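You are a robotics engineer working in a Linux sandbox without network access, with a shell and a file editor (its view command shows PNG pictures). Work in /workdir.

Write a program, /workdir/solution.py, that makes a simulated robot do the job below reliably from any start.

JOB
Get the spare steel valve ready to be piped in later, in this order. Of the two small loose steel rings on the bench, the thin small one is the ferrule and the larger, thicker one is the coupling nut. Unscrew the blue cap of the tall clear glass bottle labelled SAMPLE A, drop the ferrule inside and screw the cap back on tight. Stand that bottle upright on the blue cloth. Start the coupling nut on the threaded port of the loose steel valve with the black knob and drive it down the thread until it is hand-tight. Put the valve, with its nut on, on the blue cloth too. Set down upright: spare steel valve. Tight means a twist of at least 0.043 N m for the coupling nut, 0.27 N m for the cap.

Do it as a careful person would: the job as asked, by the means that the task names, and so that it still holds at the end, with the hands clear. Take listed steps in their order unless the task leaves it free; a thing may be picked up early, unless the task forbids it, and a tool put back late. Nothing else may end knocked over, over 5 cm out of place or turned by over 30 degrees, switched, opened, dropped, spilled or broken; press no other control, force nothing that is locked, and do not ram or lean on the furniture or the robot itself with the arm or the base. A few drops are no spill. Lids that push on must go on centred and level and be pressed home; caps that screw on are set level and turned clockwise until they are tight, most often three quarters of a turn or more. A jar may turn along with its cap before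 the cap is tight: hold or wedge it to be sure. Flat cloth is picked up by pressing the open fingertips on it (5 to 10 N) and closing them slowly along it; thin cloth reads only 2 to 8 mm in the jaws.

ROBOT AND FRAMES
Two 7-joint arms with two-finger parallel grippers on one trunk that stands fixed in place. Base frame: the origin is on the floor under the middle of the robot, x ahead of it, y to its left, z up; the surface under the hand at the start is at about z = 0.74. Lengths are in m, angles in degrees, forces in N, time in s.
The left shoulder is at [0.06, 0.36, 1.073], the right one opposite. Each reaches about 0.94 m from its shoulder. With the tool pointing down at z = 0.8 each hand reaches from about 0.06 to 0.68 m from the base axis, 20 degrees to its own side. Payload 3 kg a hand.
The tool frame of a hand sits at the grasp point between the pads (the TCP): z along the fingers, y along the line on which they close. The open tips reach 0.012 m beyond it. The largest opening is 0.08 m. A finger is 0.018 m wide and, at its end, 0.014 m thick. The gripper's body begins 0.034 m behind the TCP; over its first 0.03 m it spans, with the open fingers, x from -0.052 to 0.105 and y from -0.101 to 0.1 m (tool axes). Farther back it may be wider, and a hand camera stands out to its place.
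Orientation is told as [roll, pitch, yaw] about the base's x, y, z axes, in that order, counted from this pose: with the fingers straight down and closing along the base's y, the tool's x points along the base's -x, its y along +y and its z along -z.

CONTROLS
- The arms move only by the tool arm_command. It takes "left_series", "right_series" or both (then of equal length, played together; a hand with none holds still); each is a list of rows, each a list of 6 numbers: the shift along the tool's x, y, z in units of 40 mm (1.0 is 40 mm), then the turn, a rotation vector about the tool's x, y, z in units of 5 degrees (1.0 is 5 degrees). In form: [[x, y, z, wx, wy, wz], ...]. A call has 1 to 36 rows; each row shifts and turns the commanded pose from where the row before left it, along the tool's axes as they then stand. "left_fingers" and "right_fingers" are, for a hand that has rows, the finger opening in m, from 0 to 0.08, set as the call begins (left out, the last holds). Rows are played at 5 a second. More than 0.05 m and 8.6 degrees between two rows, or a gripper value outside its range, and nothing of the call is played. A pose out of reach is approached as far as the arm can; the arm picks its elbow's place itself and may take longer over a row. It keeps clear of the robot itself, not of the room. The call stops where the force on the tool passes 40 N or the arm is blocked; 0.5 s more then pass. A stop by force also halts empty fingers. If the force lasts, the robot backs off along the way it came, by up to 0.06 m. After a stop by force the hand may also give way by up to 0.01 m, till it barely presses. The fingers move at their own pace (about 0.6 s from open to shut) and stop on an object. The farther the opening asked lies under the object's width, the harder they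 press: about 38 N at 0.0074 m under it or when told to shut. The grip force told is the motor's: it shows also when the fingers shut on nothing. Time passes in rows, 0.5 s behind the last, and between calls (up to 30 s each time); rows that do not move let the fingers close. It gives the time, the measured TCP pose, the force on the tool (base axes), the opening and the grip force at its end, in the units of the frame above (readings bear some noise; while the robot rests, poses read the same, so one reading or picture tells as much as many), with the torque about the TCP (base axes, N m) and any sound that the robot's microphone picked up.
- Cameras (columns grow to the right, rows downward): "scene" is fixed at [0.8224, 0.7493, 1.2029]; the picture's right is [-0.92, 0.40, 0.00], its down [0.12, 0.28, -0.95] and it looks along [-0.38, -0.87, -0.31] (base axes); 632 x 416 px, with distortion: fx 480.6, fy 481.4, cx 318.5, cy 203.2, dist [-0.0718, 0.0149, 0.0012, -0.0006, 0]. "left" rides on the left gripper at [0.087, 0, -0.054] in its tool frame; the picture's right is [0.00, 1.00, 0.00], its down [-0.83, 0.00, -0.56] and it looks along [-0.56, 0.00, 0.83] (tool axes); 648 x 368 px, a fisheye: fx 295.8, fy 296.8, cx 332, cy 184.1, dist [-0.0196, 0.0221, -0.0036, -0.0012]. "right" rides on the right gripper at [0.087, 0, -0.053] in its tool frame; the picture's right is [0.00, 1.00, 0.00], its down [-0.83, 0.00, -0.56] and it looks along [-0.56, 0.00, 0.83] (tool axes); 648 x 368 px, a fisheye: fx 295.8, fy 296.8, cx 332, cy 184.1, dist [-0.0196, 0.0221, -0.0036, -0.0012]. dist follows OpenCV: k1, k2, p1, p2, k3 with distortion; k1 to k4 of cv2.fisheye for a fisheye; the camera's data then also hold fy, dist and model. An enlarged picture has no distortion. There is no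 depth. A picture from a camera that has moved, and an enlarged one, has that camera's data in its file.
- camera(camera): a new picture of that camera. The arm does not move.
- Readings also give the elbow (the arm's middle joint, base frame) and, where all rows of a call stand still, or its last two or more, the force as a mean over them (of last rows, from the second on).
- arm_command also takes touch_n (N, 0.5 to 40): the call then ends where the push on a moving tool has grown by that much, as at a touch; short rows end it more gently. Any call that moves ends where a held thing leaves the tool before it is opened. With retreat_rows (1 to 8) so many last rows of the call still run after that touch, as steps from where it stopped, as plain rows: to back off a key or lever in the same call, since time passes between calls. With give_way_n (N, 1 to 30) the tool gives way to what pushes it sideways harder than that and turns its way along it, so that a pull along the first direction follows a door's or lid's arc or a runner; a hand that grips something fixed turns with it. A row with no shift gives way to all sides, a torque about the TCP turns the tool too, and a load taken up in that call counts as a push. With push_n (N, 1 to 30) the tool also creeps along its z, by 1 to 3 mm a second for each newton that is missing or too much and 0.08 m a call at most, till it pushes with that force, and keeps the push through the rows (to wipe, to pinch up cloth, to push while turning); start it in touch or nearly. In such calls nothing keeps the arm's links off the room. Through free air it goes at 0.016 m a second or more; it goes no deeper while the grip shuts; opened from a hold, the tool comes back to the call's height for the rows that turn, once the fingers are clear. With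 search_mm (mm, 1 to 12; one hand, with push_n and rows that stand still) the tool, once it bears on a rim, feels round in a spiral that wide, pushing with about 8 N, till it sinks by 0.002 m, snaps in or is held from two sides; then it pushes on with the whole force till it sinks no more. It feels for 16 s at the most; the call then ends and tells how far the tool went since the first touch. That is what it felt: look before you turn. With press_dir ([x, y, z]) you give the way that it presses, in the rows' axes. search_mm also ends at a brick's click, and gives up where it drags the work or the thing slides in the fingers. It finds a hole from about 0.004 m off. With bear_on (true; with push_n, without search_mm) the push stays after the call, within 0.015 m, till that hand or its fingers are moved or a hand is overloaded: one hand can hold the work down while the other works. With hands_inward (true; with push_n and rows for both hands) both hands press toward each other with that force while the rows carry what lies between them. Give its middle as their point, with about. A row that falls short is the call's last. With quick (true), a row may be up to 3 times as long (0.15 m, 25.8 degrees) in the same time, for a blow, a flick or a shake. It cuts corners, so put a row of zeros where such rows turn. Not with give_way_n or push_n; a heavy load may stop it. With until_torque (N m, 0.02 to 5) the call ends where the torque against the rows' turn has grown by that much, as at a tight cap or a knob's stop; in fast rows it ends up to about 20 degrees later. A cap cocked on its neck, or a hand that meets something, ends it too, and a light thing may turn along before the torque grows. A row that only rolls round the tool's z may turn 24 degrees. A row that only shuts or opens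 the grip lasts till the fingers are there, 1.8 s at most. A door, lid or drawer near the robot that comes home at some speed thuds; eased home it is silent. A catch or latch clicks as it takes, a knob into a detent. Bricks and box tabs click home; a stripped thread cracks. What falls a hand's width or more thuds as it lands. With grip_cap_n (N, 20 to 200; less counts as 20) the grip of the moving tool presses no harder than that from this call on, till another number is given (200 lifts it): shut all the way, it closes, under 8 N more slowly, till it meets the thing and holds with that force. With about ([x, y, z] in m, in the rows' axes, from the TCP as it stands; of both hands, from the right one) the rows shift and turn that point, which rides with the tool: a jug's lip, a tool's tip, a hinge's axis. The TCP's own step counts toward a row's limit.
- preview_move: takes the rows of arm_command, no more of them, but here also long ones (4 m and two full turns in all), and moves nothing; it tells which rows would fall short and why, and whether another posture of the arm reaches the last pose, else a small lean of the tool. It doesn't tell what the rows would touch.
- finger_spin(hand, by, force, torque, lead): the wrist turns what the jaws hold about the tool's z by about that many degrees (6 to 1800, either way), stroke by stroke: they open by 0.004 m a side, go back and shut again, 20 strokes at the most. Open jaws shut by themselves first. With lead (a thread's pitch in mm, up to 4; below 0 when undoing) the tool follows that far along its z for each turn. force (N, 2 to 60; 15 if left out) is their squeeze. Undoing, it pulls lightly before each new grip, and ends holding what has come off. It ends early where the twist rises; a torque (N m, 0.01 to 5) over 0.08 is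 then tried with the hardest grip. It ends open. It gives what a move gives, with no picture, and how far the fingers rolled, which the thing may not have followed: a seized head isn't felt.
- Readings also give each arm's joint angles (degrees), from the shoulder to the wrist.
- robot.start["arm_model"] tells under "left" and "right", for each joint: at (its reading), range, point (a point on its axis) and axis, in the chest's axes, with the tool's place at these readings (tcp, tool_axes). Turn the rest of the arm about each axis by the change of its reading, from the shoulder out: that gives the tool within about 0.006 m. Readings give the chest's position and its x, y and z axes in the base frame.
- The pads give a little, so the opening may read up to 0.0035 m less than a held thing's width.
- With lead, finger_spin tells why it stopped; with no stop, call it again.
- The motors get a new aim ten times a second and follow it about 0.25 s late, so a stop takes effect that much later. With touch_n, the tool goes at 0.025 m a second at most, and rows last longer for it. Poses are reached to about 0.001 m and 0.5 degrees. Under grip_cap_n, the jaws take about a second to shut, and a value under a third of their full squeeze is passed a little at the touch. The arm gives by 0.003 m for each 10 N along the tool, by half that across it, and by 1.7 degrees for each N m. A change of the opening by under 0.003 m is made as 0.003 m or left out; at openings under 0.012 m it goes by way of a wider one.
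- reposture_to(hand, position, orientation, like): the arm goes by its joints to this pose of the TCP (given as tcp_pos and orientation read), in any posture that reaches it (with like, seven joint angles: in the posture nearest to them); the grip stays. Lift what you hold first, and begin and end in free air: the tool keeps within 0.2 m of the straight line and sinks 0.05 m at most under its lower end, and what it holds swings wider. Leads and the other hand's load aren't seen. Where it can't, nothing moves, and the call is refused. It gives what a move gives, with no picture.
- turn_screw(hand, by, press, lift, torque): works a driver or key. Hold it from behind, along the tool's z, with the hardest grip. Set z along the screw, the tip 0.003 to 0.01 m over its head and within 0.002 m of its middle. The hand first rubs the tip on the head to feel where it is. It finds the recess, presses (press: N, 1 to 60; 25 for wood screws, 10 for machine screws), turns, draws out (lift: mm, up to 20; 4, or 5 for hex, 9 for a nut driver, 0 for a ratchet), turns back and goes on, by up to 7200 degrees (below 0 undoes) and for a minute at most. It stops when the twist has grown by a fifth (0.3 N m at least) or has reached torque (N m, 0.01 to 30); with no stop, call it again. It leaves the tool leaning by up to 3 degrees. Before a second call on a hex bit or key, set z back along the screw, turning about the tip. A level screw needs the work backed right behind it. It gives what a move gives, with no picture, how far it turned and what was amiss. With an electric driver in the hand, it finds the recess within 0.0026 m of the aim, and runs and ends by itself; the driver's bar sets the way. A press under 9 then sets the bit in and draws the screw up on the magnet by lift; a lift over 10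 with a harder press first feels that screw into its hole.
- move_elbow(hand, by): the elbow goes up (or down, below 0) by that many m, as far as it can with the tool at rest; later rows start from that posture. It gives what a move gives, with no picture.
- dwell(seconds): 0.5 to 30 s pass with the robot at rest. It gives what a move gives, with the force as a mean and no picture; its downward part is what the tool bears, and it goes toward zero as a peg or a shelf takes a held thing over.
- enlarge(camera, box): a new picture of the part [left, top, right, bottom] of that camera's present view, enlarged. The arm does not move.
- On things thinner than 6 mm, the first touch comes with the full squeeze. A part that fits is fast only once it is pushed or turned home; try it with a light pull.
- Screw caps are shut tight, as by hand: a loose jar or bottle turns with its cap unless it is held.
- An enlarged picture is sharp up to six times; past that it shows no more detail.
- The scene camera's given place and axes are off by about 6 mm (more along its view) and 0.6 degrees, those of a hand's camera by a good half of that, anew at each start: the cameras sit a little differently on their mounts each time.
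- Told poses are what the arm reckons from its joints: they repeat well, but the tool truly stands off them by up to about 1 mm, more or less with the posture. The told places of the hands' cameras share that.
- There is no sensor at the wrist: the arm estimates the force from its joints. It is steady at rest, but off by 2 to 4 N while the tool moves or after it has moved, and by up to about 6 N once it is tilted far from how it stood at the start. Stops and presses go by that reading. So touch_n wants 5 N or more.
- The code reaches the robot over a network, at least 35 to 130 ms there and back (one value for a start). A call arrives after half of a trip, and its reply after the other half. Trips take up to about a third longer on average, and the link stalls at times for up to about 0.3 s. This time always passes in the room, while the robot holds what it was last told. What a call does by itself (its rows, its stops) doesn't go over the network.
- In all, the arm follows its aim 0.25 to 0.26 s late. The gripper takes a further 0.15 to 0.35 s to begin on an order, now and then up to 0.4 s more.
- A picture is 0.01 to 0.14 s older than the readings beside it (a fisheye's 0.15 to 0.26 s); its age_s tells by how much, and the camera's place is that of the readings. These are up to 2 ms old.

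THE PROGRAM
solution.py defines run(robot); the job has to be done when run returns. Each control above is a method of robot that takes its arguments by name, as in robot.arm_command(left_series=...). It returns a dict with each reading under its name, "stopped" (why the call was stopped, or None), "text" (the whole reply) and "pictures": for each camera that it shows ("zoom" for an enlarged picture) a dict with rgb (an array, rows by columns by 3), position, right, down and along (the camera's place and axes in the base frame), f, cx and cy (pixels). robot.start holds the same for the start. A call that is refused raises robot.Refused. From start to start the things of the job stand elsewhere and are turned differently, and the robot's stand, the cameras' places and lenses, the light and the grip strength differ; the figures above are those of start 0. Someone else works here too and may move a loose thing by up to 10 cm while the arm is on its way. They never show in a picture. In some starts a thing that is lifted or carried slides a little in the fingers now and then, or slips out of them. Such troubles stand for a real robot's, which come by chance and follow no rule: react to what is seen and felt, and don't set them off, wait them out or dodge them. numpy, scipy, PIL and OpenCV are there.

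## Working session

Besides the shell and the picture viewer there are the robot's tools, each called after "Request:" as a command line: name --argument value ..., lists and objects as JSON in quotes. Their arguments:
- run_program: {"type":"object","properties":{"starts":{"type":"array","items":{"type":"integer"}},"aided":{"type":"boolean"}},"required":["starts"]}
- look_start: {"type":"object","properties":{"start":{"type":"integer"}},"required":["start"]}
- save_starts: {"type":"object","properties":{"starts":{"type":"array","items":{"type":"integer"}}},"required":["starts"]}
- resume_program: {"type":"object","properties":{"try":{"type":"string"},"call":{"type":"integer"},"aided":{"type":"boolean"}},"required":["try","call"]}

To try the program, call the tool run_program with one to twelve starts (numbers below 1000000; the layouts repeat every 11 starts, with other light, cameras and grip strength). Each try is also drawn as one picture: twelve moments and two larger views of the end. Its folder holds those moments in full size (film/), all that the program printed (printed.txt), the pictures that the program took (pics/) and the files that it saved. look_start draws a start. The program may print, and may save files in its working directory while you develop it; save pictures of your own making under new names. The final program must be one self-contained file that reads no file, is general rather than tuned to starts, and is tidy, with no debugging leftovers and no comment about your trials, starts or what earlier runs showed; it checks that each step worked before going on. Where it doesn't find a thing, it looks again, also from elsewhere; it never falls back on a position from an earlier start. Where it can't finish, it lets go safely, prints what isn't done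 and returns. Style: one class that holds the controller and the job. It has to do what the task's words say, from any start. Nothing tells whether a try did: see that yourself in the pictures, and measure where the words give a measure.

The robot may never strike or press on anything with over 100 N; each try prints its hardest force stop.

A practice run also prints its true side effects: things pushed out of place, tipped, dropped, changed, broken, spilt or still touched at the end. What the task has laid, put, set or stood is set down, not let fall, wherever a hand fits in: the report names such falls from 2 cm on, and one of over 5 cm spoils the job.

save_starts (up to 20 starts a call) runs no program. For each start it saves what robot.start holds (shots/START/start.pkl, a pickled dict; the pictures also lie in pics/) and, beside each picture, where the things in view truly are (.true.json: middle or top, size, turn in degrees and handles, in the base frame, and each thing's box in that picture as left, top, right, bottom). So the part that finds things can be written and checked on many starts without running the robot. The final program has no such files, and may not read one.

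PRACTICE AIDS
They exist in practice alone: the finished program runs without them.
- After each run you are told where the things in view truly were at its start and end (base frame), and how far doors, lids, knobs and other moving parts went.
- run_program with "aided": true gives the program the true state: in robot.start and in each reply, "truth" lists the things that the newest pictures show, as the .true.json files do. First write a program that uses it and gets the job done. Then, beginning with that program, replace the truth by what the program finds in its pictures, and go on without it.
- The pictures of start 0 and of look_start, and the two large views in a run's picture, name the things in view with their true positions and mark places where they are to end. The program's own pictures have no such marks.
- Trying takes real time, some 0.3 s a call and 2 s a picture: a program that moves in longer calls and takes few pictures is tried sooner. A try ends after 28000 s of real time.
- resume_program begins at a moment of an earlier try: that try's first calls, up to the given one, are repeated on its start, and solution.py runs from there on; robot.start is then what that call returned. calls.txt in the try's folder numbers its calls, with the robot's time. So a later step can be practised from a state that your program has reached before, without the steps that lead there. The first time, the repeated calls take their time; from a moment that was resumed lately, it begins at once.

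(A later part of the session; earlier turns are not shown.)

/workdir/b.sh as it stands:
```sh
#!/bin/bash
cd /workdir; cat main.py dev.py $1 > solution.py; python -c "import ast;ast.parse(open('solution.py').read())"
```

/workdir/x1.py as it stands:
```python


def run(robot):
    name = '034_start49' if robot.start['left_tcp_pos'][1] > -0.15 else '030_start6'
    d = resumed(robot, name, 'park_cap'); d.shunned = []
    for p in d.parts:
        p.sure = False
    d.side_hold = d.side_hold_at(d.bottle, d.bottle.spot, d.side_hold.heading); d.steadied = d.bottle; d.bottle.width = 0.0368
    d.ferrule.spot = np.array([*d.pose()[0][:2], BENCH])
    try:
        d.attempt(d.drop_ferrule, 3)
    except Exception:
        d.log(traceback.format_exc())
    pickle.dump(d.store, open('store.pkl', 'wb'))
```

```bash
cd /workdir && sed -n 420,830p main.py
```

```text
            angle = np.arctan2(y, x)
            ring = np.exp(-((np.hypot(x, y) - radius / cell) / 0.99) ** 2)
            sectors = []
            for middle in np.radians(np.arange(0, 360, 60)):
                weight = ring * np.exp(8 * np.cos(angle - middle))
                weight /= weight.sum()
                sectors.append(sum(cv2.filter2D(field, -1, (weight * wave(2 * angle)).astype(np.float32))
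                                   for field, wave in zip(fields[height], (np.cos, np.sin))))
            scores.append(np.mean(sectors, 0) - 0.7 * np.std(sectors, 0))
        return (np.mean(scores, 0) + np.min(scores, 0)) / 2

    def candidates(self, part, views, middle, reach):
        """The likeliest spots of a part in a square about middle, best first."""
        spots = self.patch(middle, reach, 0.001 if part.edges[-1][0] < 0.02 else 0.0015)
        best = np.zeros((2 if len(views) < 6 else 3, *spots.shape[:2]), np.float32)
        for view in views:
            best = np.sort([*best, self.edge_score(view, part.edges, spots, 0.7)], 0)[1:]
        score = best.mean(0)
        score[self.apart(spots, SHOULDERS["right"]) > 0.93] = 0
        for other in self.others(part):
            score[self.apart(spots, other.spot) < min(other.radius, 0.03)] = 0
        found = []
        for _ in range(3):
            peak = np.unravel_index(score.argmax(), score.shape)
            if score[peak] > 0.3 * part.match:
                found.append(spots[peak].copy())
            score[self.apart(spots, spots[peak]) < 0.025] = 0
        return found

    def sighting(self, part, guess):
        """The exact spot of a part near a guess, as seen from where the hand is; None if it is not there."""
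        view = self.close_view(guess + part.edges[0][1] * UP, 0.06)
        spots = self.patch(guess, 0.05, 0.0005)
        score = self.edge_score(view, part.edges[:2], spots, 1.0) * (self.apart(spots, guess) < 0.025)
        peak = np.unravel_index(score.argmax(), score.shape)
        spot = spots[peak]
        expected = part.sure and self.apart(spot, part.spot) < 0.008
        if score[peak] < part.match * (0.65 if expected else 1.0):
            return None
        if part is self.ferrule:
            as_nut = self.edge_score(view, self.nut.edges, spots, 1.0)[self.apart(spots, spot) < 0.01].max()
            if as_nut > score[peak]:
                return None
        weight = np.maximum(score - 0.7 * score[peak], 0) * (self.apart(spots, spot) < 0.002)
        return np.tensordot(weight, spots, 2) / weight.sum()

    def views_from(self, poses):
        views = []
        for position, axes in poses:
            self.straighten()
            way = self.way_to(position, axes)
            if self.reaches(*way) and not self.move(*way, opening=WIDE_OPEN):
                views.append(self.wide_view())
        if not views:
            raise RuntimeError("no place to look from is in reach")
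        return views

    def survey_views(self):
        return self.views_from([(np.array(pose[:3]), self.orient(*pose[3:])) for pose in SURVEY])

    def views_about(self, spot, turns=(20, 100, 180)):
        """Pictures straight down on a spot, with the hand on different sides."""
        return self.views_from([(self.aloft(spot), self.orient(self.bearing(spot) + turn, 30)) for turn in turns])

    def guesses(self, part):
        """Spots at which to try for a part: where it was, then from new looks near there, then all over."""
        last = part.spot
        if last is not None:
            yield last
            yield from self.search(part, self.views_about(last), last, 0.2)
        yield from self.search(part, self.survey_views(), *WHOLE_BENCH)

    def search(self, part, views, middle, reach):
        """Spots at which these pictures may show a part; a small ring that stands on its edge is laid flat."""
        yield from self.candidates(part, views, middle, reach)
        if part.height < 0.02:
            for spot, _ in self.oblongs(part, views, middle, reach)[:2]:
                if self.lay_flat(part, spot):
                    yield from self.candidates(part, self.views_about(part.spot), part.spot, 0.1)

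    def oblongs(self, ring, views, middle, reach):
        """Spots and headings of lone bright shapes on bare bench that look like the ring on its edge, best first."""
        spots = self.patch(middle, reach, 0.001)
        top = self.top_view(views, spots, ring.radius)[0].min(2)
        labels, _ = ndimage.label(ndimage.binary_closing(top > ndimage.grey_opening(top, 25) + 45))
        open_bench = ((self.bare > 0.01) & ndimage.binary_erosion(self.relief == 0, iterations=4)
                      & (self.apart(MAP_SPOTS, SHOULDERS["right"]) < 0.76))
        found = []
        for label in np.flatnonzero(np.bincount(labels.ravel())[1:] > 50) + 1:
            shape = spots[labels == label]
            spot = shape.mean(0)
            spreads, ways = np.linalg.eigh(np.cov(shape[:, :2].T))
            width, length = np.sqrt(12 * abs(spreads))
            if (abs(length / ring.width - 0.85) < 0.3 and 0.2 < width / length < 0.75 and open_bench[self.cells(spot)]
                    and all(self.apart(spot, part.spot) > part.radius for part in self.others(ring))):
                around = top[abs(self.apart(spots, spot) - ring.radius - 0.008) < 0.004]
                contrast = top[labels == label].mean() - np.percentile(around, 92)
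                found.append((contrast, spot, np.degrees(np.arctan2(ways[1, 1], ways[0, 1]))))
        return [option[1:] for option in sorted(found, key=lambda option: -option[0]) if option[0] > 45]

    def valve_stance(self):
        """Which way the valve's knob points, and whether the valve stands upright.

        Both are told by the knob's green collar, which comes nearer to the port where the valve leans on its knob.
        """
        self.hover_over(self.valve)
        spot = self.valve.spot
        self.go(*self.way_to(self.aloft(spot), self.orient(self.bearing(spot) + 45, 30)))
        spots = self.patch(spot, 0.06, 0.001)
        red, green, blue = self.plan_view(self.close_view(spot + 0.03 * UP, 0.09), spots, 0.035).astype(float).T
        greenness = ((green - red) / (green + red + 20) * (green > 0.85 * blue)).T
        greenness = cv2.GaussianBlur(greenness, (0, 0), 3) * (self.apart(spots, spot) < 0.055)
        offset = spots[np.unravel_index(greenness.argmax(), greenness.shape)] - spot
        return np.degrees(np.arctan2(offset[1], offset[0])), np.linalg.norm(offset) > 0.034

    # ------------------------------------------------------------------ the bench map

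    def top_view(self, views, spots=MAP_SPOTS, height=0.0):
        """The bench's colours from above, and which cells were seen."""
        stack = np.array([self.plan_view(view, spots, height) for view in views], np.float32)
        seen = np.array([self.plan_view(view, spots, height, self.unblocked) > 0 for view in views])
        top = np.ma.median(np.ma.array(stack, mask=np.repeat(~seen[..., None], 3, -1)), 0)
        return top.filled(0.0), seen.any(0)

    def map_cloth(self, views):
        """Maps how far each cell lies inside the blue cloth (below 0: outside it)."""
        top, seen = self.top_view(views)
        blueness = (top[..., 2] + 10) / (top[..., 0] + 10)
        blue = (blueness > 1.22 * np.median(blueness[seen])) & (top[..., 1] > np.median(top[seen, 1]))
        labels, _ = ndimage.label(ndimage.binary_opening(blue, iterations=3))
        sizes = np.bincount(labels.ravel(), minlength=2)[1:]
        if sizes.max() * CELL ** 2 < 0.015:
            raise RuntimeError("the blue cloth is not to be seen")
        outline = cv2.minAreaRect(cv2.findNonZero((labels == sizes.argmax() + 1).astype(np.uint8)))
        cloth = cv2.fillConvexPoly(np.zeros(labels.shape, np.uint8), np.int32(cv2.boxPoints(outline).round()), 1)
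        self.cloth = CELL * (ndimage.distance_transform_edt(cloth) - ndimage.distance_transform_edt(1 - cloth))

    def cloth_middle(self):
        return MAP_SPOTS[self.cloth > 0].mean(0)

    def map_bare(self, views):
        """Maps how far each cell lies from anything that is not bare bench."""
        top, seen = self.top_view(views)
        brightness = top.max(2)
        bare = seen & (brightness < 1.3 * np.median(brightness[seen]) + 45) & (self.cloth < 0)
        self.bare = CELL * ndimage.distance_transform_edt(ndimage.binary_closing(bare, iterations=1))

    def map_relief(self, views):
        """Maps the height of what stands on the bench: the level at which the pictures agree best."""
        shades = [np.dstack([cv2.GaussianBlur(np.log(cv2.cvtColor(view.rgb, cv2.COLOR_RGB2GRAY) + np.float32(15)),
                                              (0, 0), 1.0), self.unblocked.astype(np.float32)]) for view in views]
        heights = LAYER * np.arange(27)
        costs, exposure = [], None
        for height in heights:
            plans = np.array([self.plan_view(view, MAP_SPOTS, height, shade) for view, shade in zip(views, shades)])
            shade, seen = plans[..., 0], ndimage.minimum_filter(plans[..., 1] > 0.99, (1, 3, 3))
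            if exposure is None:
                mean = (shade * seen).sum(0) / np.maximum(seen.sum(0), 1)
                exposure = np.float32([np.median((one - mean)[mask]) for one, mask in zip(shade, seen)])
            shade = shade - exposure[:, None, None]
            slope = np.array(np.gradient(shade, axis=(1, 2)))
            slope /= np.sqrt((slope ** 2).sum(0) + 0.03 ** 2)
            total, count = np.full(shade.shape[1:], -0.5, np.float32), 2
            for i, j in itertools.combinations(range(len(views)), 2):
                both = seen[i] & seen[j]
                agreement = (slope[:, i] * slope[:, j] - 0.3 * (slope[:, i] - slope[:, j]) ** 2).sum(0)
                total += both * (agreement + 0.25 - np.minimum(abs(shade[i] - shade[j]), 0.6) / 1.2)
                count = count + both
            costs.append(0.6 * min(height, 0.05) - cv2.GaussianBlur(total / count, (0, 0), 1.5))
        smoothed = 0
        for axis, direction in itertools.product((1, 2), (1, -1)):
            run = np.moveaxis(np.array(costs), axis, 0)[::direction]
            for line in range(1, len(run)):
                before = run[line - 1] - run[line - 1].min(0)
                run[line] += np.minimum(np.minimum(before, ndimage.minimum_filter1d(before, 3, 0) + 0.45), 3.0)
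            smoothed = smoothed + np.moveaxis(run[::direction], 0, axis)
        relief = ndimage.grey_opening(heights[smoothed.argmin(0)], (5, 5))
        for part in (self.bottle, self.valve):
            if part.spot is not None:
                relief[self.apart(MAP_SPOTS, part.spot) < 0.06] = 0
        relief[MAP_X < self.front_edge + 0.03] = 0
        labels, _ = ndimage.label(relief > 0.02)
        solid = np.bincount(labels.ravel(), np.where(self.bare > 0, 0.2, 1.0).ravel()) * CELL ** 2 > 0.0015
        self.relief = relief * (solid[labels] & (labels > 0))

    @staticmethod
    def cells(points):
        return (np.clip(np.rint((points[..., 0] - MAP_X[0]) / CELL).astype(int), 0, len(MAP_X) - 1),
                np.clip(np.rint((points[..., 1] - MAP_Y[0]) / CELL).astype(int), 0, len(MAP_Y) - 1))

    def map_room(self, *ignored):
        """Maps, layer by layer, the distance to the relief, the other parts and the steadying hand."""
        tops = self.relief.copy()
        for part in self.others(*ignored):
            covered = self.apart(MAP_SPOTS, part.spot) < part.radius
            tops[covered] = np.maximum(tops[covered], part.height)
        if self.steadied:
            points = self.hand_shape(*self.pose("left"), self.state["left_grip_width"], "left")
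            np.maximum.at(tops, self.cells(points), points[:, 2] - BENCH)
        self.room = np.array([CELL * cv2.distanceTransform(
            ((tops == 0) | (BENCH + tops + 0.008 < level)).astype(np.uint8), cv2.DIST_L2, 5) for level in LAYERS])

    def crowding(self, points, wanted=0.04):
        """A cost from 0, where the points have the wanted room about them, to 1, where they touch something."""
        layers = np.clip(((points[..., 2] - BENCH) / LAYER).astype(int), 0, len(LAYERS) - 1)
        room = self.room[(layers, *self.cells(points))].min(-1)
        return np.maximum(1 - room / wanted, 0) ** 2

    # ------------------------------------------------------------------ picking up and setting down

    def plan_grasp(self, part, spot, turn):
        """The roomiest grasp in reach, with a yaw near turn off the arm's bearing; leaned only if it must be.

        For a part beyond the arm's reach it is the nearest pose, which tells by how much it falls short.
        """
        self.map_room(part)
        bearing = self.bearing(spot)
        upright = [(angle, 0, 0.0) for angle in range(-105, 196, 15)]
        leaned = [(angle, lean, 0.0) for angle in (-30, -15, 0, 15, 30, 150, 165, 180, 195)
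                  for lean in (8, 14, 20, 26, 33, 40, 47)]
        outstretched = [(angle, 47, short) for angle in (165, 180) for short in np.arange(0.002, 0.04, 0.002)]
        options = []
        for angle, lean, short in upright + leaned + outstretched:
            axes = self.orient(bearing + angle, lean)
            position = spot + part.grip * UP - short * self.toward(bearing)
            hover = position - HOVER * axes[:, 2]
            if self.stretch(position, axes) > 0.719:
                continue
            crowding = max(self.crowding(self.hand_shape(place, axes, self.opening_for(part)))
                           for place in (position, hover, (hover + self.aloft(hover)) / 2))
            cost = (2 * crowding + self.strain(position, axes) + abs(angle - turn) / 1500
                    + (0.15 + lean / 200 if lean else 0) + (1 + 30 * short if short else 0))
            if crowding < 0.9:
                options.append((cost, SimpleNamespace(position=position, axes=axes, lean=lean, short=short)))
        for _, grasp in sorted(options, key=lambda option: option[0])[:10]:
            if self.reaches(*self.way_to(grasp.position - HOVER * grasp.axes[:, 2], grasp.axes),
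                            (grasp.position + 0.002 * UP, grasp.axes)):
                return grasp
        return None

    def hover(self, position, axes):
        """Takes the open hand to a little short of a pose; on the way down it stops at any touch."""
        *travel, short_of_it = self.way_to(position - HOVER * axes[:, 2], axes)
        self.go(*travel, opening=WIDE_OPEN)
        self.go(short_of_it, step=0.01, touch_n=12)

    def hover_over(self, part, turn=90):
        """Finds a part and leaves the open hand over it; gives the grasp."""
        for guess, other_side in zip(self.guesses(part), itertools.cycle((0, -70, 70))):
            self.straighten()
            for _ in range(3):
                grasp = self.plan_grasp(part, guess, turn + other_side)
                if grasp is None:
                    break
                self.hover(grasp.position, grasp.axes)
                spot = self.sighting(part, guess)
                if spot is None:
                    break
                part.spot, part.sure = spot, True
                if self.apart(spot, guess) < (0.0015 if grasp.lean > 40 else 0.006):
                    grasp.position += spot - guess
                    return grasp
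                guess = spot
        raise RuntimeError(f"the {part.name} is not to be found within reach")

    def pick(self, part, turn=90):
        """Takes a part. On the valve the jaws close along the line of the knob, so that they hold it plumb."""
        if part is self.valve:
            along_knob = self.valve_stance()[0] - 90 - self.bearing(part.spot)
            turn = self.wrapped(2 * along_knob, 2 * np.clip(turn, 0, 90)) / 2
        self.take(part, self.hover_over(part, turn))

    def take(self, part, grasp):
        if grasp.short > PAD_REACH:
            raise RuntimeError(f"the {part.name} is out of reach")
        position, axes, part.sure = grasp.position, grasp.axes, False
        self.go((position - 0.03 * axes[:, 2], axes), (position + 0.006 * UP, axes), step=0.01, touch_n=8,
                opening=self.opening_for(part))
        if part.grip < 0.016:
            bench = self.touch_down((position - 0.009 * UP, axes))
            if bench is None or bench > position[2] + 0.004:
                raise RuntimeError(f"the fingers did not come down beside the {part.name}")
            position[2] = bench + 0.0015
        self.go((position, axes), step=0.004, within=0.001)
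        self.grip(0.0)
        if not self.holds(part):
            raise RuntimeError(f"the jaws missed the {part.name}")
        grasp.position = self.pose()[0]
        self.held, self.grasp = part, grasp

    def route(self, goal, yaw, bend):
        """Poses that take the held part on a curve to a goal, as low as is clear, and what they cost."""
        part, grasp = self.held, self.grasp
        start, first_yaw = self.pose()[0], self.yaw()
        middle = (start + goal) / 2 + bend * np.cross(UP, goal - start)
        length = self.apart(start, middle) + self.apart(middle, goal)
        count = int(max(length / 0.015, abs(yaw - first_yaw) / 5)) + 3
        lifts = np.arange(self.least_lift(part), 0.22, LAYER)
        places, axes, heights, cost = [], [], [], length
        for share in np.linspace(0, 1, count):
            place = (1 - share) ** 2 * start + 2 * share * (1 - share) * middle + share ** 2 * goal
            place[2] = BENCH + part.grip
            axes.append(self.orient(first_yaw + share * (yaw - first_yaw), grasp.lean))
            points = np.vstack([self.hand_shape(place, axes[-1], part.width),
                                self.part_shape(part, place - part.grip * UP)])
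            costs = self.crowding(points + lifts[:, None, None] * UP, 0.025) + 3 * lifts
            overhang = max(self.front_edge + 0.05 - place[0], 0)
            cost += (4 * costs.min() + self.strain(place, axes[-1]) + 50 * overhang) / count
            places.append(place)
            heights.append(place[2] + lifts[costs.argmin()])
        heights[0], heights[-1] = max(heights[0], start[2]), max(heights[-1], goal[2])
        for index, place in enumerate(places):
            place[2] = np.max(heights - 0.02 * abs(np.arange(count) - index))
        return cost, list(zip(places, axes))

    def carry(self, goal, yaw):
        """Takes the held part to a TCP position."""
        part = self.held
        self.map_room(part)
        yaw = self.wrapped(yaw, self.bearing(goal) + 45)
        _, poses = min((self.route(goal, yaw, bend) for bend in (0, -0.4, 0.4, -0.8, 0.8, -1.3, 1.3)),
                       key=lambda route: route[0])
        self.go(poses[0], step=0.005)
        self.go(*poses[1:], (goal, poses[-1][1]), step=0.01 if part.height > 0.05 else 0.02)
        if not self.holds(part):
            raise RuntimeError(f"the {part.name} slipped out of the fingers")

    def too_near(self, part, points):
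        """A map of how unfit each cell is for a part that has to stay clear of these points."""
        free = np.ones(self.bare.shape, bool)
        free[self.cells(points)] = False
        return 10 * np.maximum(part.radius + 0.07 - CELL * ndimage.distance_transform_edt(free), 0)

    def plan_place(self, unwanted, turns=range(-90, 181, 30)):
        """A spot and a yaw at which to set the held part down, given a map of how unwanted each cell is."""
        part = self.held
        self.map_room(part)
        if self.steadied:
            unwanted = unwanted + self.too_near(part, self.side_hold.area)
        spots, costs = MAP_SPOTS[::3, ::3].reshape(-1, 3), unwanted[::3, ::3].ravel()
        options = []
        for index in np.argsort(costs)[:400]:
            spot = spots[index]
            position = spot + part.grip * UP
            cost = costs[index] + 2 * self.crowding(self.part_shape(part, spot), 0.03)
            for turn in turns:
                yaw = self.bearing(spot) + turn
                axes = self.orient(yaw, self.grasp.lean)
                crowding = self.crowding(self.hand_shape(position, axes, self.opening_for(part)))
                options.append((cost + 2 * crowding + self.strain(position, axes) + abs(yaw - self.yaw()) / 3000,
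                                index, yaw))
        _, index, yaw = min(options)
        return spots[index], yaw

    def put_down(self, spot, yaw):
        """Carries the held part to a spot, lowers it until it stands, lets go and backs off."""
        part, axes = self.held, self.orient(yaw, self.grasp.lean)
        position = spot + part.grip * UP
        self.carry(position + self.least_lift(part) * UP, yaw)
        for _ in range(2):
            height = self.touch_down((position - 0.01 * UP, axes))
            if height is None:
                raise RuntimeError(f"the {part.name} found nothing to stand on")
            if height < position[2] + 0.007:
                break
        self.let_go()

    def let_go(self):
        part, self.held = self.held, None
        position, axes = self.pose()
        part.spot, part.sure = np.array([*position[:2], BENCH]), True
        if part.grip < 0.016:
            self.move((position + 0.001 * UP, axes))
        self.grip(self.opening_for(part))
        self.go((position + 0.005 * UP, axes), (position - HOVER * axes[:, 2], axes), step=0.015)

    def draw_sheet(self, part, distance):
        """Slides the sheet on which a part lies a little toward the robot, under the fingertips."""
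        self.map_room()
        bearing = self.bearing(part.spot)
        pull = -distance * self.toward(bearing)
        options = []
        for back, turn in itertools.product(np.arange(0.11, 0.2, 0.02), range(-90, 181, 30)):
            line = part.spot - np.linspace(0.02, back + 0.03, 20)[:, None] * self.toward(bearing)
            position, axes = part.spot - back * self.toward(bearing) + 0.014 * UP, self.orient(bearing + turn)
            if self.bare[self.cells(line)].max() == 0:
                crowding = max(self.crowding(self.hand_shape(position + shift, axes, 0.04)) for shift in (0, pull))
                options.append((crowding + self.strain(position, axes) + back / 10, back, turn))
        if not options or min(options)[0] > 0.4 or self.sheet_drawn + distance > 0.045:
            raise RuntimeError(f"the {part.name} is out of reach")
        _, back, turn = min(options)
        spot, axes = part.spot - back * self.toward(bearing), self.orient(bearing + turn)
        self.go(*self.way_to(spot + HOVER * UP, axes), opening=0.04)
        self.go((spot + 0.021 * UP, axes), step=0.01, touch_n=8)
        self.touch_down((spot + 0.005 * UP, axes))
        self.play("right", [[0.0] * 6] * 3, push_n=6)
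        self.move((self.pose()[0] + pull, axes), step=0.003, push_n=6)
        self.sheet_drawn += distance
        part.spot = part.spot + pull
        self.go((self.pose()[0] + HOVER * UP, axes), step=0.01)

    def bring_near(self, part):
        """Moves a ring that lies far out to where the fingers can take it straight down; gives that grasp."""
        for _ in range(4):
            grasp = self.hover_over(part)
            if not grasp.lean:
                return grasp
            if grasp.short > PAD_REACH:
                self.draw_sheet(part, min(grasp.short + 0.015, 0.04))
            else:
                self.take(part, grasp)
```

```bash
cd /workdir && sed -n 830,1241p main.py
```

```text
                self.take(part, grasp)
                beyond = np.maximum(self.apart(MAP_SPOTS, SHOULDERS["right"]) - 0.75, 0)
                self.put_down(*self.plan_place(self.apart(MAP_SPOTS, part.spot) + 10 * beyond,
                                               turns=(150, 165, 180)))
        raise RuntimeError(f"the {part.name} cannot be taken from above")

    def off_the_bare_bench(self, part):
        """A map of how unfit each cell is for standing a part on the bench."""
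        depth = MAP_SPOTS[..., 0] - self.front_edge
        near_edge, far_back = np.maximum(0.095 - depth, 0), np.maximum(depth - 0.205, 0)
        return (5 * np.maximum(part.radius + 0.01 - self.bare, 0) + far_back + 3 * np.maximum(far_back - 0.04, 0)
                + 20 * (near_edge + np.maximum(self.cloth + 0.055, 0)))

    def set_aside(self, part, points):
        """Moves a part to bare bench that is clear of these points."""
        self.pick(part)
        self.put_down(*self.plan_place(self.off_the_bare_bench(part) + self.too_near(part, points)
                                       + self.apart(MAP_SPOTS, part.spot)))

    def clear_about(self, ring, points):
        """Moves aside the loose parts that crowd these points about a ring."""
        for part in self.others(ring, self.steadied):
            low = points[points[:, 2] < BENCH + part.height + 0.02]
            if self.apart(low, part.spot).min() < part.radius + 0.03:
                self.set_aside(part, low)

    def lay_flat(self, ring, guess):
        """Takes a ring that stands on its edge across its rim, and sets it down leaning so that it tips over."""
        found = self.oblongs(ring, self.views_about(guess), guess, 0.04)
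        if not found:
            return False
        ring.spot, heading = found[0]
        position = ring.spot + ring.grip * UP
        axes = self.orient(self.wrapped(2 * heading + 180, 2 * self.bearing(position) + 90) / 2)
        hand = self.hand_shape(position, axes, self.opening_for(ring))
        self.clear_about(ring, hand)
        self.map_room(ring)
        if self.crowding(hand) > 0.9:
            raise RuntimeError(f"there is no room to take the {ring.name}")
        self.hover(position, axes)
        self.take(ring, SimpleNamespace(position=position, axes=axes, lean=45, short=0.0))
        self.put_down(*self.plan_place(self.off_the_bare_bench(ring) + self.apart(MAP_SPOTS, ring.spot)))
        return True

    def take_ring(self, ring):
        """Takes the cap, the ferrule or the nut from above. If the steadied part is in the way, it makes room."""
        try:
            grasp = self.bring_near(ring)
        except RuntimeError:
            if ring.spot is not None and not self.held and self.apart(ring.spot, self.steadied.spot) < 0.25:
                self.make_room(ring)
            raise
        self.take(ring, grasp)

    def make_room(self, ring):
        """Lets go of the steadied part, stands it aside if need be, and takes a ring away from the workplace."""
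        area = self.side_hold.area
        self.rest("right")
        self.withdraw_left()
        self.clear_about(ring, ring.spot + 0.05 * np.array([self.toward(angle) for angle in range(0, 360, 30)]))
        self.set_aside(ring, area)

    # ------------------------------------------------------------------ steadying with the left hand

    def side_hold_at(self, part, spot, heading):
        """The left hand's poses for holding a part from the side, and points on the area that this takes up."""
        height, lean, back, opening = (0.057, 88, 0.07, WIDE_OPEN) if part is self.bottle else (0.076, 94, 0.05, 0.05)
        ahead, axes = self.toward(heading), self.orient(heading + 180, lean)
        entry = (spot - (back + 0.03) * ahead + 0.26 * UP, self.orient(heading + 180, 80))
        stand_off, hold = ((spot - short * ahead + height * UP, axes) for short in (back, 0.0045))
        area = np.vstack([self.part_shape(part, spot),
                          *(self.hand_shape(*pose, opening, "left") for pose in (stand_off, hold))])
        return SimpleNamespace(spot=spot, heading=heading, opening=opening, entry=entry, stand_off=stand_off,
                               hold=hold, area=area)

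    def plan_workplace(self, part, *ignored):
        """The side hold on bare bench at which both hands have the most room, and how crowded that is."""
        self.map_room(part, *ignored)
        from_cloth = self.apart(MAP_SPOTS, self.cloth_middle())
        unwanted = self.off_the_bare_bench(part) + 0.3 * self.apart(MAP_SPOTS, part.spot) + 0.6 * from_cloth
        unwanted += 3 * np.maximum(from_cloth - 0.3, 0) * (part is self.bottle)
        unwanted += 3 * sum(np.maximum(0.06 - self.apart(MAP_SPOTS, spot), 0) for spot in self.shunned)
        spots, costs = MAP_SPOTS[::5, ::5].reshape(-1, 3), unwanted[::5, ::5].ravel()
        rings = [ring.spot for ring in (self.cap, self.ferrule, self.nut) if ring.spot is not None]
        options = []
        for index, swing in itertools.product(np.argsort(costs)[:350], (14, 24, 34)):
            spot = spots[index]
            side = self.side_hold_at(part, spot, self.bearing(spot, "left") - swing)
            position, axes = spot + part.grip * UP, self.orient(side.heading + 180)
            if not 0.4 < self.stretch(*side.hold, "left") < 0.69 or self.strain(position, axes) > 0:
                continue
            crowding = self.crowding(np.vstack([side.area, self.hand_shape(position, axes, WIDE_OPEN)]), 0.05)
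            covering = sum(max(0.075 - self.apart(side.area, ring).min(), 0) for ring in rings)
            options.append((costs[index] + 2 * crowding + 10 * covering + abs(swing - 24) / 500, crowding, side))
        self.rest("right")
        for _, crowding, side in sorted(options, key=lambda option: option[0])[:30]:
            if self.reaches(side.entry, side.stand_off, side.hold, hand="left"):
                return side, crowding
        raise RuntimeError(f"there is no room to work on the {part.name}")

    def watch(self, part, heading):
        """Looks at a part that should not have moved far, from the side opposite the left hand."""
        self.straighten()
        axes = self.orient(heading + 180)
        position = part.spot + (part.grip + HOVER) * UP
        if self.apart(self.pose()[0], position) > 0.02:
            self.go(*self.way_to(position, axes), opening=WIDE_OPEN)
        else:
            self.go((position, axes), opening=WIDE_OPEN)
        spot = self.sighting(part, part.spot)
        if spot is None:
            raise RuntimeError(f"the {part.name} is not where it should be")
        part.spot, part.sure = spot, True

    def steady(self, part, heading):
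        """Takes hold of a standing part with the left hand."""
        self.watch(part, heading)
        self.side_hold = side = self.side_hold_at(part, part.spot, heading)
        self.go(side.entry, hand="left", opening=side.opening, within=0.04)
        self.go(side.stand_off, hand="left", step=0.015, touch_n=10)
        self.watch(part, heading)
        self.side_hold = side = self.side_hold_at(part, part.spot, heading)
        self.go(side.stand_off, side.hold, hand="left", step=0.005, touch_n=8)
        width = self.grip(0.0, "left")
        if abs(width - (0.069 if part is self.bottle else 0.023)) > 0.005:
            raise RuntimeError(f"the left hand missed the {part.name}")
        self.watch(part, heading)
        self.steadied = part

    def withdraw_left(self):
        """Lets go with the left hand and takes it to rest."""
        side, self.side_hold, self.steadied = self.side_hold, None, None
        if side is not None:
            self.grip(side.opening, "left")
            self.move(side.stand_off, hand="left", step=0.008)
            self.move(side.entry, hand="left", step=0.025)
        self.rest("left")

    # ------------------------------------------------------------------ threads

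    def regrip(self, part, position, yaw):
        self.grip(part.width + 0.013)
        self.go((position, self.orient(yaw)), within=0.001)
        self.grip(0.0)
        if not self.holds(part):
            raise RuntimeError(f"the jaws lost the {part.name}")

    def seat(self, part, rim):
        """Sets the held cap or nut over a thread whose top is at rim, and feels it down; gives the TCP's place."""
        yaw, depth = self.side_hold.heading + 180, part.sink
        on_rim = rim + (self.grasp.position[2] - BENCH) * UP
        self.carry(on_rim + 0.02 * UP, yaw)
        self.go((on_rim + 0.006 * UP, self.orient(yaw)), step=0.005, touch_n=8)
        self.touch_down((on_rim - (depth + 0.004) * UP, self.orient(yaw)))
        if self.pose()[0][2] > on_rim[2] - 0.65 * depth:
            self.play("right", [[0.0] * 6] * 3, push_n=8, search_mm=4)
        if self.pose()[0][2] > on_rim[2] - 0.65 * depth:
            raise RuntimeError(f"the {part.name} did not go over the thread")
        return on_rim - depth * UP

    def screw_down(self, part, position):
        """Turns a seated cap or nut clockwise until it resists the torque; gives how far it went.

        The torque is read coarsely, so a stop counts the less, the more of the thread is still to go.
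        """
        turned, stops = 0.0, 0
        while turned < part.run + 540:
            self.regrip(part, position - part.pitch * min(turned, 450) / 360 * UP,
                        self.side_hold.heading + 180 + part.sweep / 2)
            stopped, angle = self.twist(30 if stops else part.sweep, pace=2 if stops else 5, push_n=5,
                                        until_torque=part.torque)
            turned += angle
            stops = stops + 1 if stopped else 0
            if stops >= (5 if turned < part.run else 2 if turned < part.run + 60 else 1):
                return turned
        raise RuntimeError(f"the {part.name} does not get tight")

    def unscrew(self, part, position, strokes):
        """Turns a cap or nut anticlockwise, from that many strokes on pulling lightly, until it comes off."""
        middle, rise = self.side_hold.heading + 180, part.pitch * part.sweep / 360
        for stroke in range(1, 13):
            self.regrip(part, position, middle - part.sweep / 2)
            self.twist(-part.sweep, rise=rise)
            position = position + rise * (stroke <= strokes) * UP
            if stroke >= strokes:
                axes = self.orient(middle + part.sweep / 2)
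                if not self.move((position + 0.03 * UP, axes), step=0.002, touch_n=7) and self.holds(part):
                    self.held = part
                    return
                self.grip(part.width + 0.013)
                self.move((position, axes), step=0.003, touch_n=8)
        raise RuntimeError(f"the {part.name} does not come off")

    def fasten(self, part, height):
        """Screws the cap or the nut onto a thread of that height; one that binds on it is taken off again."""
        self.take_ring(part)
        position = self.seat(part, self.steadied.spot + height * UP)
        self.held = part.spot = None
        try:
            if self.screw_down(part, position) < 0.7 * part.run:
                raise RuntimeError(f"the {part.name} jammed on the thread")
        except RuntimeError:
            self.unscrew(part, position, 1)
            raise
        self.grip(self.opening_for(part))

    # ------------------------------------------------------------------ the job

    def survey(self):
        self.withdraw_left()
        views = self.survey_views()
        self.calibrate(views)
        for part in (self.bottle, self.valve, self.nut, self.ferrule):
            part.spot = next(iter(self.candidates(part, views, *WHOLE_BENCH)), None)
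        self.map_cloth(views)
        self.front_edge = MAP_SPOTS[self.cloth > 0, 0].min()
        self.map_bare(views)
        self.map_relief(views)

    def shift(self, part, spot, rotation=0.0):
        """Moves a standing part to a spot and, if the grasp is an upright one, turns it."""
        self.pick(part, 45 - rotation / 2)
        swing = self.bearing(spot) - self.bearing(part.spot)
        if self.grasp.lean:
            rotation = swing
        self.put_down(spot, np.clip(self.yaw() + rotation, self.bearing(spot) - 100, self.bearing(spot) + 195))

    def fetch_ferrule(self):
        self.bring_near(self.ferrule)

    def fetch_nut(self):
        self.bring_near(self.nut)

    def hold_bottle(self):
        """Stands the bottle at a workplace, from which the valve may have to go first, and steadies it."""
        if self.steadied:
            return
        self.hover_over(self.bottle)
        side, crowding = self.plan_workplace(self.bottle)
        if crowding > 0.15 and self.valve.spot is not None:
            side, _ = self.plan_workplace(self.bottle, self.valve)
            self.set_aside(self.valve, side.area)
        self.shift(self.bottle, side.spot)
        self.steady(self.bottle, side.heading)

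    def open_bottle(self):
        cap, middle = self.cap, self.side_hold.heading + 180
        self.watch(self.bottle, self.side_hold.heading)
        position = self.bottle.spot + self.bottle.grip * UP
        self.go((position, self.orient(middle - 55)), step=0.01, touch_n=8, opening=self.opening_for(cap))
        self.unscrew(cap, position, 4)
        self.bottle.edges, self.bottle.width, cap.spot = MOUTH_EDGES, 2 * MOUTH_EDGES[1][0], self.bottle.spot
        self.grasp = SimpleNamespace(position=self.bottle.spot + cap.grip * UP, lean=0)

    def park_cap(self):
        if self.held:
            unwanted = self.off_the_bare_bench(self.cap) + self.apart(MAP_SPOTS, self.bottle.spot)
            self.put_down(*self.plan_place(unwanted))

    def bottle_floor(self):
        """The brightness of the open bottle's floor, seen straight down through its mouth; blue glints count less."""
        spot = self.bottle.spot
        for turn in (90, 45, 135, 180):
            axes = self.orient(self.side_hold.heading + turn, 20)
            way = self.way_to(spot + 0.29 * UP - axes @ (self.lens.mount + self.mount_error[:3]), axes)
            if self.reaches(*way):
                break
        self.go(*way, within=0.001)
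        spots = self.patch(spot, 0.034, 0.0005)
        floor = self.plan_view(self.close_view(spot + 0.01 * UP, 0.06), spots, 0.01).astype(float)
        brightness = np.clip(2 * floor[..., 0] - floor[..., 2], 0, floor.min(2))
        return cv2.GaussianBlur(brightness, (0, 0), 2) * (self.apart(spots, spot) < 0.033)

    def ferrule_inside(self):
        """Whether the ferrule was last over the bottle's mouth, and something bright has come to lie inside."""
        floor = self.bottle_floor()
        if self.empty_floor is None or self.apart(self.ferrule.spot, self.bottle.spot) > self.bottle.radius:
            self.empty_floor = ndimage.maximum_filter(floor, 11)
        return (floor > 1.25 * self.empty_floor + 10).sum() > 400

    def drop_ferrule(self):
        self.hold_bottle()
        self.watch(self.bottle, self.side_hold.heading)
        if not self.ferrule_inside():
            self.take_ring(self.ferrule)
            yaw = self.side_hold.heading + 180
            over_mouth = self.bottle.spot + (0.139 + self.grasp.position[2] - BENCH) * UP
            self.carry(over_mouth + 0.02 * UP, yaw)
            self.go((over_mouth, self.orient(yaw)), step=0.004, within=0.0008, touch_n=8)
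            self.grip(self.opening_for(self.ferrule))
            self.held, self.ferrule.spot = None, self.bottle.spot
            if not self.ferrule_inside():
                raise RuntimeError("the ferrule is not to be seen in the bottle")
        self.ferrule.spot = None

    def close_bottle(self):
        self.hold_bottle()
        if self.bottle.edges is MOUTH_EDGES:
            self.fasten(self.cap, MOUTH_EDGES[0][1])
            self.bottle.edges, self.bottle.width = CAPPED_EDGES, self.cap.width
        self.watch(self.bottle, self.side_hold.heading)

    def on_cloth(self, part):
        self.hover_over(part)
        self.map_cloth(self.views_about(self.cloth_middle(), turns=(20, 100)))
        return self.cloth[self.cells(part.spot)] > 0.045

    def stand_on_cloth(self, part, offset):
        self.withdraw_left()
        self.pick(part)
        unwanted = (2 * self.apart(MAP_SPOTS, self.cloth_middle() + offset)
                    + 20 * np.maximum(0.06 - self.cloth, 0))
        self.put_down(*self.plan_place(unwanted))
        if not self.on_cloth(part):
            raise RuntimeError(f"the {part.name} is not well on the cloth")

    def stand_bottle(self):
        self.stand_on_cloth(self.bottle, np.array([0.05, 0.05, 0.0]))

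    def hold_valve(self):
        """Stands the valve at a workplace with its knob and clamp out of the left hand's way, and steadies it."""
        if self.steadied:
            return
        self.hover_over(self.valve)
        side, _ = self.plan_workplace(self.valve)
        for _ in range(4):
            knob, upright = self.valve_stance()
            rotation = self.wrapped(side.heading + 65 - knob)
            if upright and abs(rotation) < 30 and self.apart(self.valve.spot, side.spot) < 0.012:
                self.steady(self.valve, side.heading)
                return
            self.shift(self.valve, side.spot, rotation)
        raise RuntimeError("the valve cannot be brought round")

    def fit_nut(self):
        self.hold_valve()
        if self.valve.edges is PORT_EDGES:
            self.fasten(self.nut, PORT_EDGES[0][1])
            self.valve.edges, self.valve.width = FITTED_EDGES, self.nut.width
            self.valve.height = self.valve.grip = FITTED_EDGES[0][1]
        self.watch(self.valve, self.side_hold.heading)

    def stand_valve(self):
        self.stand_on_cloth(self.valve, np.array([-0.04, -0.04, 0.0]))
        if not self.valve_stance()[1]:
            raise RuntimeError("the valve does not stand upright")

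    def finish(self):
        if not self.on_cloth(self.bottle):
            self.stand_bottle()

    def recover(self):
        """Brings the hands into a state from which the step can begin anew."""
        self.call("dwell", seconds=1.0)
        position, axes = self.pose()
        if self.held and not self.holds(self.held):
            self.held.spot, self.held = np.array([*position[:2], BENCH]), None
        if self.held:
            self.move((position + 0.012 * UP, axes), step=0.004)
            unwanted = np.minimum(self.off_the_bare_bench(self.held), 0.3) + 2 * self.apart(MAP_SPOTS, position)
            self.put_down(*self.plan_place(unwanted))
        position, axes = self.pose()
        self.grip(min(WIDE_OPEN, max(self.state["right_grip_width"] + 0.015, 0.05)))
        if position[2] < TRAVEL_HEIGHT - 0.05:
            self.move((position - 0.05 * axes[:, 2], axes), step=0.015)
        if self.side_hold and not self.steadied:
            self.shunned.append(self.side_hold.spot)
            self.withdraw_left()

    def attempt(self, step, tries=8):
        for tried in range(1, tries + 1):
            try:
                if tried > 1:
                    self.recover()
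                return step()
            except self.troubles:
                if tried == tries:
                    raise

    def stand_down(self):
        """Leaves both hands empty and clear of the bench."""
        for step in (self.recover, self.recover, lambda: self.rest("right"), self.withdraw_left):
            with contextlib.suppress(*self.troubles):
                step()

    def run(self):
        steps = [(self.survey, "look over the bench"),
                 (self.fetch_ferrule, "get the ferrule within reach"),
                 (self.hold_bottle, "take hold of the bottle"),
                 (self.open_bottle, "unscrew the cap"),
                 (self.park_cap, "lay the cap aside"),
                 (self.drop_ferrule, "drop the ferrule into the bottle"),
                 (self.close_bottle, "screw the cap on tight"),
                 (self.stand_bottle, "stand the bottle on the cloth"),
                 (self.fetch_nut, "get the nut within reach"),
                 (self.hold_valve, "take hold of the valve"),
                 (self.fit_nut, "screw the nut onto the valve"),
                 (self.stand_valve, "stand the valve on the cloth"),
                 (self.finish, "check that the bottle is still on the cloth")]
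        for index, (step, _) in enumerate(steps):
            try:
                self.attempt(step)
            except self.troubles as trouble:
                print(f"Stopped: {trouble}. Not done: " + "; ".join(words for _, words in steps[index:]) + ".")
                break
        else:
            print("Done.")
        self.stand_down()


def run(robot):
    ValveJob(robot).run()
```

```bash
cd /workdir && sed -i 's/if score\[peak\] > 0.3 \* part.match:/if score[peak] > 0.5 * part.match:/' main.py && grep -n "0.5 \* part.match" main.py && ./b.sh x1.py && echo built
```

```text
444:            if score[peak] > 0.5 * part.match:
built
```

Request:
resume_program --try "030_start6" --call 157 --aided true

```text
start 6: the program ran to its end; ended at 836 s after 329 calls; force stops 0; side effects: reagent bottle is still touched; picture: runs/038_start6/film.png
truly, at the start (base frame, m): lab bottle middle [0.587, -0.384, 0.808], turned 0.0 degrees; steel ferrule middle [0.731, -0.294, 0.744], turned 78.0 degrees; wiping cloth middle [0.417, -0.052, 0.741], its own corners [[0.294, 0.074, 0.741], [0.29, -0.165, 0.741], [0.531, -0.172, 0.741], [0.536, 0.067, 0.741]], 100% lying open; spare angle valve middle [0.439, -0.269, 0.79], turned 6.0 degrees; front organiser lid middle [0.697, 0.077, 0.896], turned to -0.0 degrees (shut 0.0, open 100.0); second organiser lid middle [0.754, 0.077, 0.896], turned to -0.0 degrees (shut 0.0, open 100.0); lid middle [0.59, 0.16, 0.829], turned -90.0 degrees; third organiser lid middle [0.811, 0.077, 0.896], turned to -0.0 degrees (shut 0.0, open 100.0); cap middle [0.587, -0.384, 0.869], turned 0.0 degrees; lid middle [0.59, 0.24, 0.829], turned -90.0 degrees; silica sand jar middle [0.59, 0.16, 0.786],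 turned -90.0 degrees; rear organiser lid middle [0.868, 0.077, 0.896], turned to -0.0 degrees (shut 0.0, open 100.0); spare valve knob middle [0.385, -0.278, 0.764], turned to -0.0 degrees (shut 0.0, open 180.0); marker pen middle [0.655, -0.175, 0.749], turned -82.0 degrees; black parts organiser middle [0.823, 0.077, 0.82], turned -90.0 degrees
truly, at the end (base frame, m): lab bottle middle [0.44, -0.24, 0.808], turned -8.0 degrees; steel ferrule middle [0.441, -0.24, 0.749], turned 33.0 degrees; wiping cloth middle [0.417, -0.052, 0.741], its own corners [[0.294, 0.074, 0.741], [0.29, -0.165, 0.741], [0.531, -0.172, 0.741], [0.536, 0.067, 0.741]], 100% lying open; spare angle valve middle [0.398, -0.628, 0.79], turned -57.0 degrees; cap middle [0.565, -0.4, 0.753], turned 98.0 degrees; marker pen middle [0.655, -0.175, 0.749], turned -82.0 degrees; spare valve knob middle [0.366, -0.584, 0.764], turned to 0.0 degrees (shut 0.0, open 180.0); method sheet middle [0.784, -0.346, 0.74], its own corners [[0.657, -0.254, 0.74], [0.655, -0.436, 0.74], [0.912, -0.439, 0.74], [0.914, -0.257, 0.74]], 100% lying open; front organiser lid middle [0.697, 0.077, 0.896], turned to -0.0 degrees (shut 0.0, open 100.0); ultrasonic cleaner start key middle [0.754, -0.493, 0.815], slid to -0.0 (shut 0.0, open 0.002); soapy water tray middle [0.578, -0.6, 0.761], turned -90.0 degrees; second organiser lid middle [0.754, 0.077, 0.896], turned to -0.0 degrees (shut 0.0, open 100.0); spare lead plug middle [0.784, -0.458, 0.748], turned -90.0 degrees; lid middle [0.59, 0.16, 0.829], turned -90.0 degrees; silica sand jar middle [0.59, 0.16, 0.786], turned -90.0 degrees; label sheet middle [0.86, -0.137, 0.741], its own corners [[0.791, -0.091, 0.74], [0.78, -0.16, 0.74], [0.928, -0.183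, 0.74], [0.939, -0.114, 0.74]], 100% lying open
truly, parts that move: front organiser lid turns from 0 (shut) to 100 (open) degrees: -0 at the start, -0 to -0 on the way, -0 at the end; second organiser lid turns from 0 (shut) to 100 (open) degrees: -0 at the start, -0 to -0 on the way, -0 at the end; third organiser lid turns from 0 (shut) to 100 (open) degrees: -0 at the start, -0 to -0 on the way, -0 at the end; rear organiser lid turns from 0 (shut) to 100 (open) degrees: -0 at the start, -0 to -0 on the way, -0 at the end; spare valve knob turns from 0 (shut) to 180 (open) degrees: -0 at the start, -0 to -0 on the way, 0 at the end; ultrasonic cleaner start key slides from 0 (shut) to 2 (open) mm: -0 at the start, -0 to -0 on the way, -0 at the end; ultrasonic cleaner lid turns from 0 (shut) to 100 (open) degrees: -0 at the start, -0 to -0 on the way, -0 at the end; flange clamp jaw turns from 0 (shut) to 110 (open) degrees: -0 at the start, -0 to -0 on the way, -0 at the end
trouble 387 drop_ferrule the ferrule is not to be found within reach
```

```bash
cd /workdir && grep -E "STEP|TROUBLE|CAND|PLACE|WORK|FLOOR|SIGHT" runs/038_start6/log.txt | cut -c1-200 | head -50; python -m pyflakes main.py; awk 'length>120' main.py | wc -l
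```

```text
[283 #130] STEP drop_ferrule 0
[286 #134] SIGHT bottle pic 1 [0.83] [ 0.4805 -0.2386] moved [0.1 1. ] true ([0.48, -0.239, 0.808], 0)
[307 #154] CAND ferrule [[0.651, -0.121, 0.74], [0.367, -0.437, 0.74], [0.659, -0.182, 0.74]] 0.6
[320 #162] SIGHT ferrule pic 6 [0.18] None moved None true ([0.503, -0.273, 0.752], 90)
[382 #225] CAND ferrule [[0.345, -0.382, 0.74], [0.651, -0.119, 0.74], [0.915, -0.372, 0.74]] 6.8
[403 #240] SIGHT ferrule pic 19 [0.08] None moved None true ([0.503, -0.273, 0.752], 90)
[417 #246] SIGHT ferrule pic 20 [0.34, 0.82] None moved None true ([0.503, -0.273, 0.752], 90)
[444 #257] SIGHT bottle pic 21 [0.84] [ 0.4809 -0.239 ] moved [ 0.4 -0.4] true ([0.48, -0.24, 0.808], 0)
[451 #262] PLACE bottle [ 0.468 -0.52 ] 99 1.0
[487 #275] SIGHT ferrule pic 24 [0.06] None moved None true ([0.503, -0.273, 0.752], 90)
[507 #287] CAND ferrule [[0.367, -0.436, 0.74], [0.651, -0.121, 0.74], [0.659, -0.183, 0.74]] 0.6
[520 #292] SIGHT ferrule pic 28 [0.1] None moved None true ([0.503, -0.273, 0.752], 90)
[543 #299] SIGHT ferrule pic 29 [0.1] None moved None true ([0.503, -0.273, 0.752], 90)
[574 #316] SIGHT valve pic 33 [0.66] [ 0.4069 -0.3985] moved [-0.4  1.6] true ([0.405, -0.397, 0.79], 0)
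[591 #324] SIGHT valve pic 35 [0.68] [ 0.4076 -0.3994] moved [ 0.7 -0.9] true ([0.405, -0.397, 0.79], 0)
[598 #329] PLACE valve [ 0.396 -0.628] 51 1.1
[640 #346] PLACE ferrule [ 0.504 -0.268] 132 1.0
[678 #368] CAND ferrule [[0.506, -0.267, 0.74]] 0.2
[693 #373] SIGHT ferrule pic 43 [0.39, 0.18] [ 0.5061 -0.2667] moved [0.  0.3] true ([0.504, -0.269, 0.765], 135)
[702 #379] PLACE ferrule [ 0.456 -0.364] 59 1.0
[715 #387] TROUBLE drop_ferrule RuntimeError('the ferrule is not to be found within reach')
[719 #390] STEP drop_ferrule 799
[725 #395] SIGHT bottle pic 46 [0.54] [ 0.4672 -0.5202] moved [-0.6 -0.2] true ([0.467, -0.521, 0.808], 0)
[728 #397] WORK bottle [ 0.44 -0.24] L0 [ 0.437 -0.04 ] heading -82 crowd 0.0
[735 #402] SIGHT bottle pic 47 [0.37] [ 0.4671 -0.5202] moved [-0.1  0.1] true ([0.467, -0.521, 0.808], 0)
[766 #418] SIGHT bottle pic 50 [0.81] [ 0.4402 -0.2397] moved [-1.2  0.1] true None
[782 #423] SIGHT bottle pic 51 [0.61] [ 0.4403 -0.2394] moved [0.1 0.3] true None
[789 #428] SIGHT bottle pic 52 [0.76] [ 0.441  -0.2388] moved [0.7 0.5] true None
[792 #432] SIGHT bottle pic 53 [0.76] [ 0.441  -0.2388] moved [0. 0.] true None
[798 #437] FLOOR 7
[810 #443] SIGHT ferrule pic 55 [0.41, 0.12] [ 0.4554 -0.3627] moved [-0.2  1.1] true ([0.455, -0.364, 0.757], 180)
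[836 #459] FLOOR 1485
0
python3.13: No module named pyflakes
```

```bash
cd /workdir && cp main.py old/main_cw7a.py && cp main.py solution.py && python -c "import solution" && grep -c truth solution.py
```

```text
0
```

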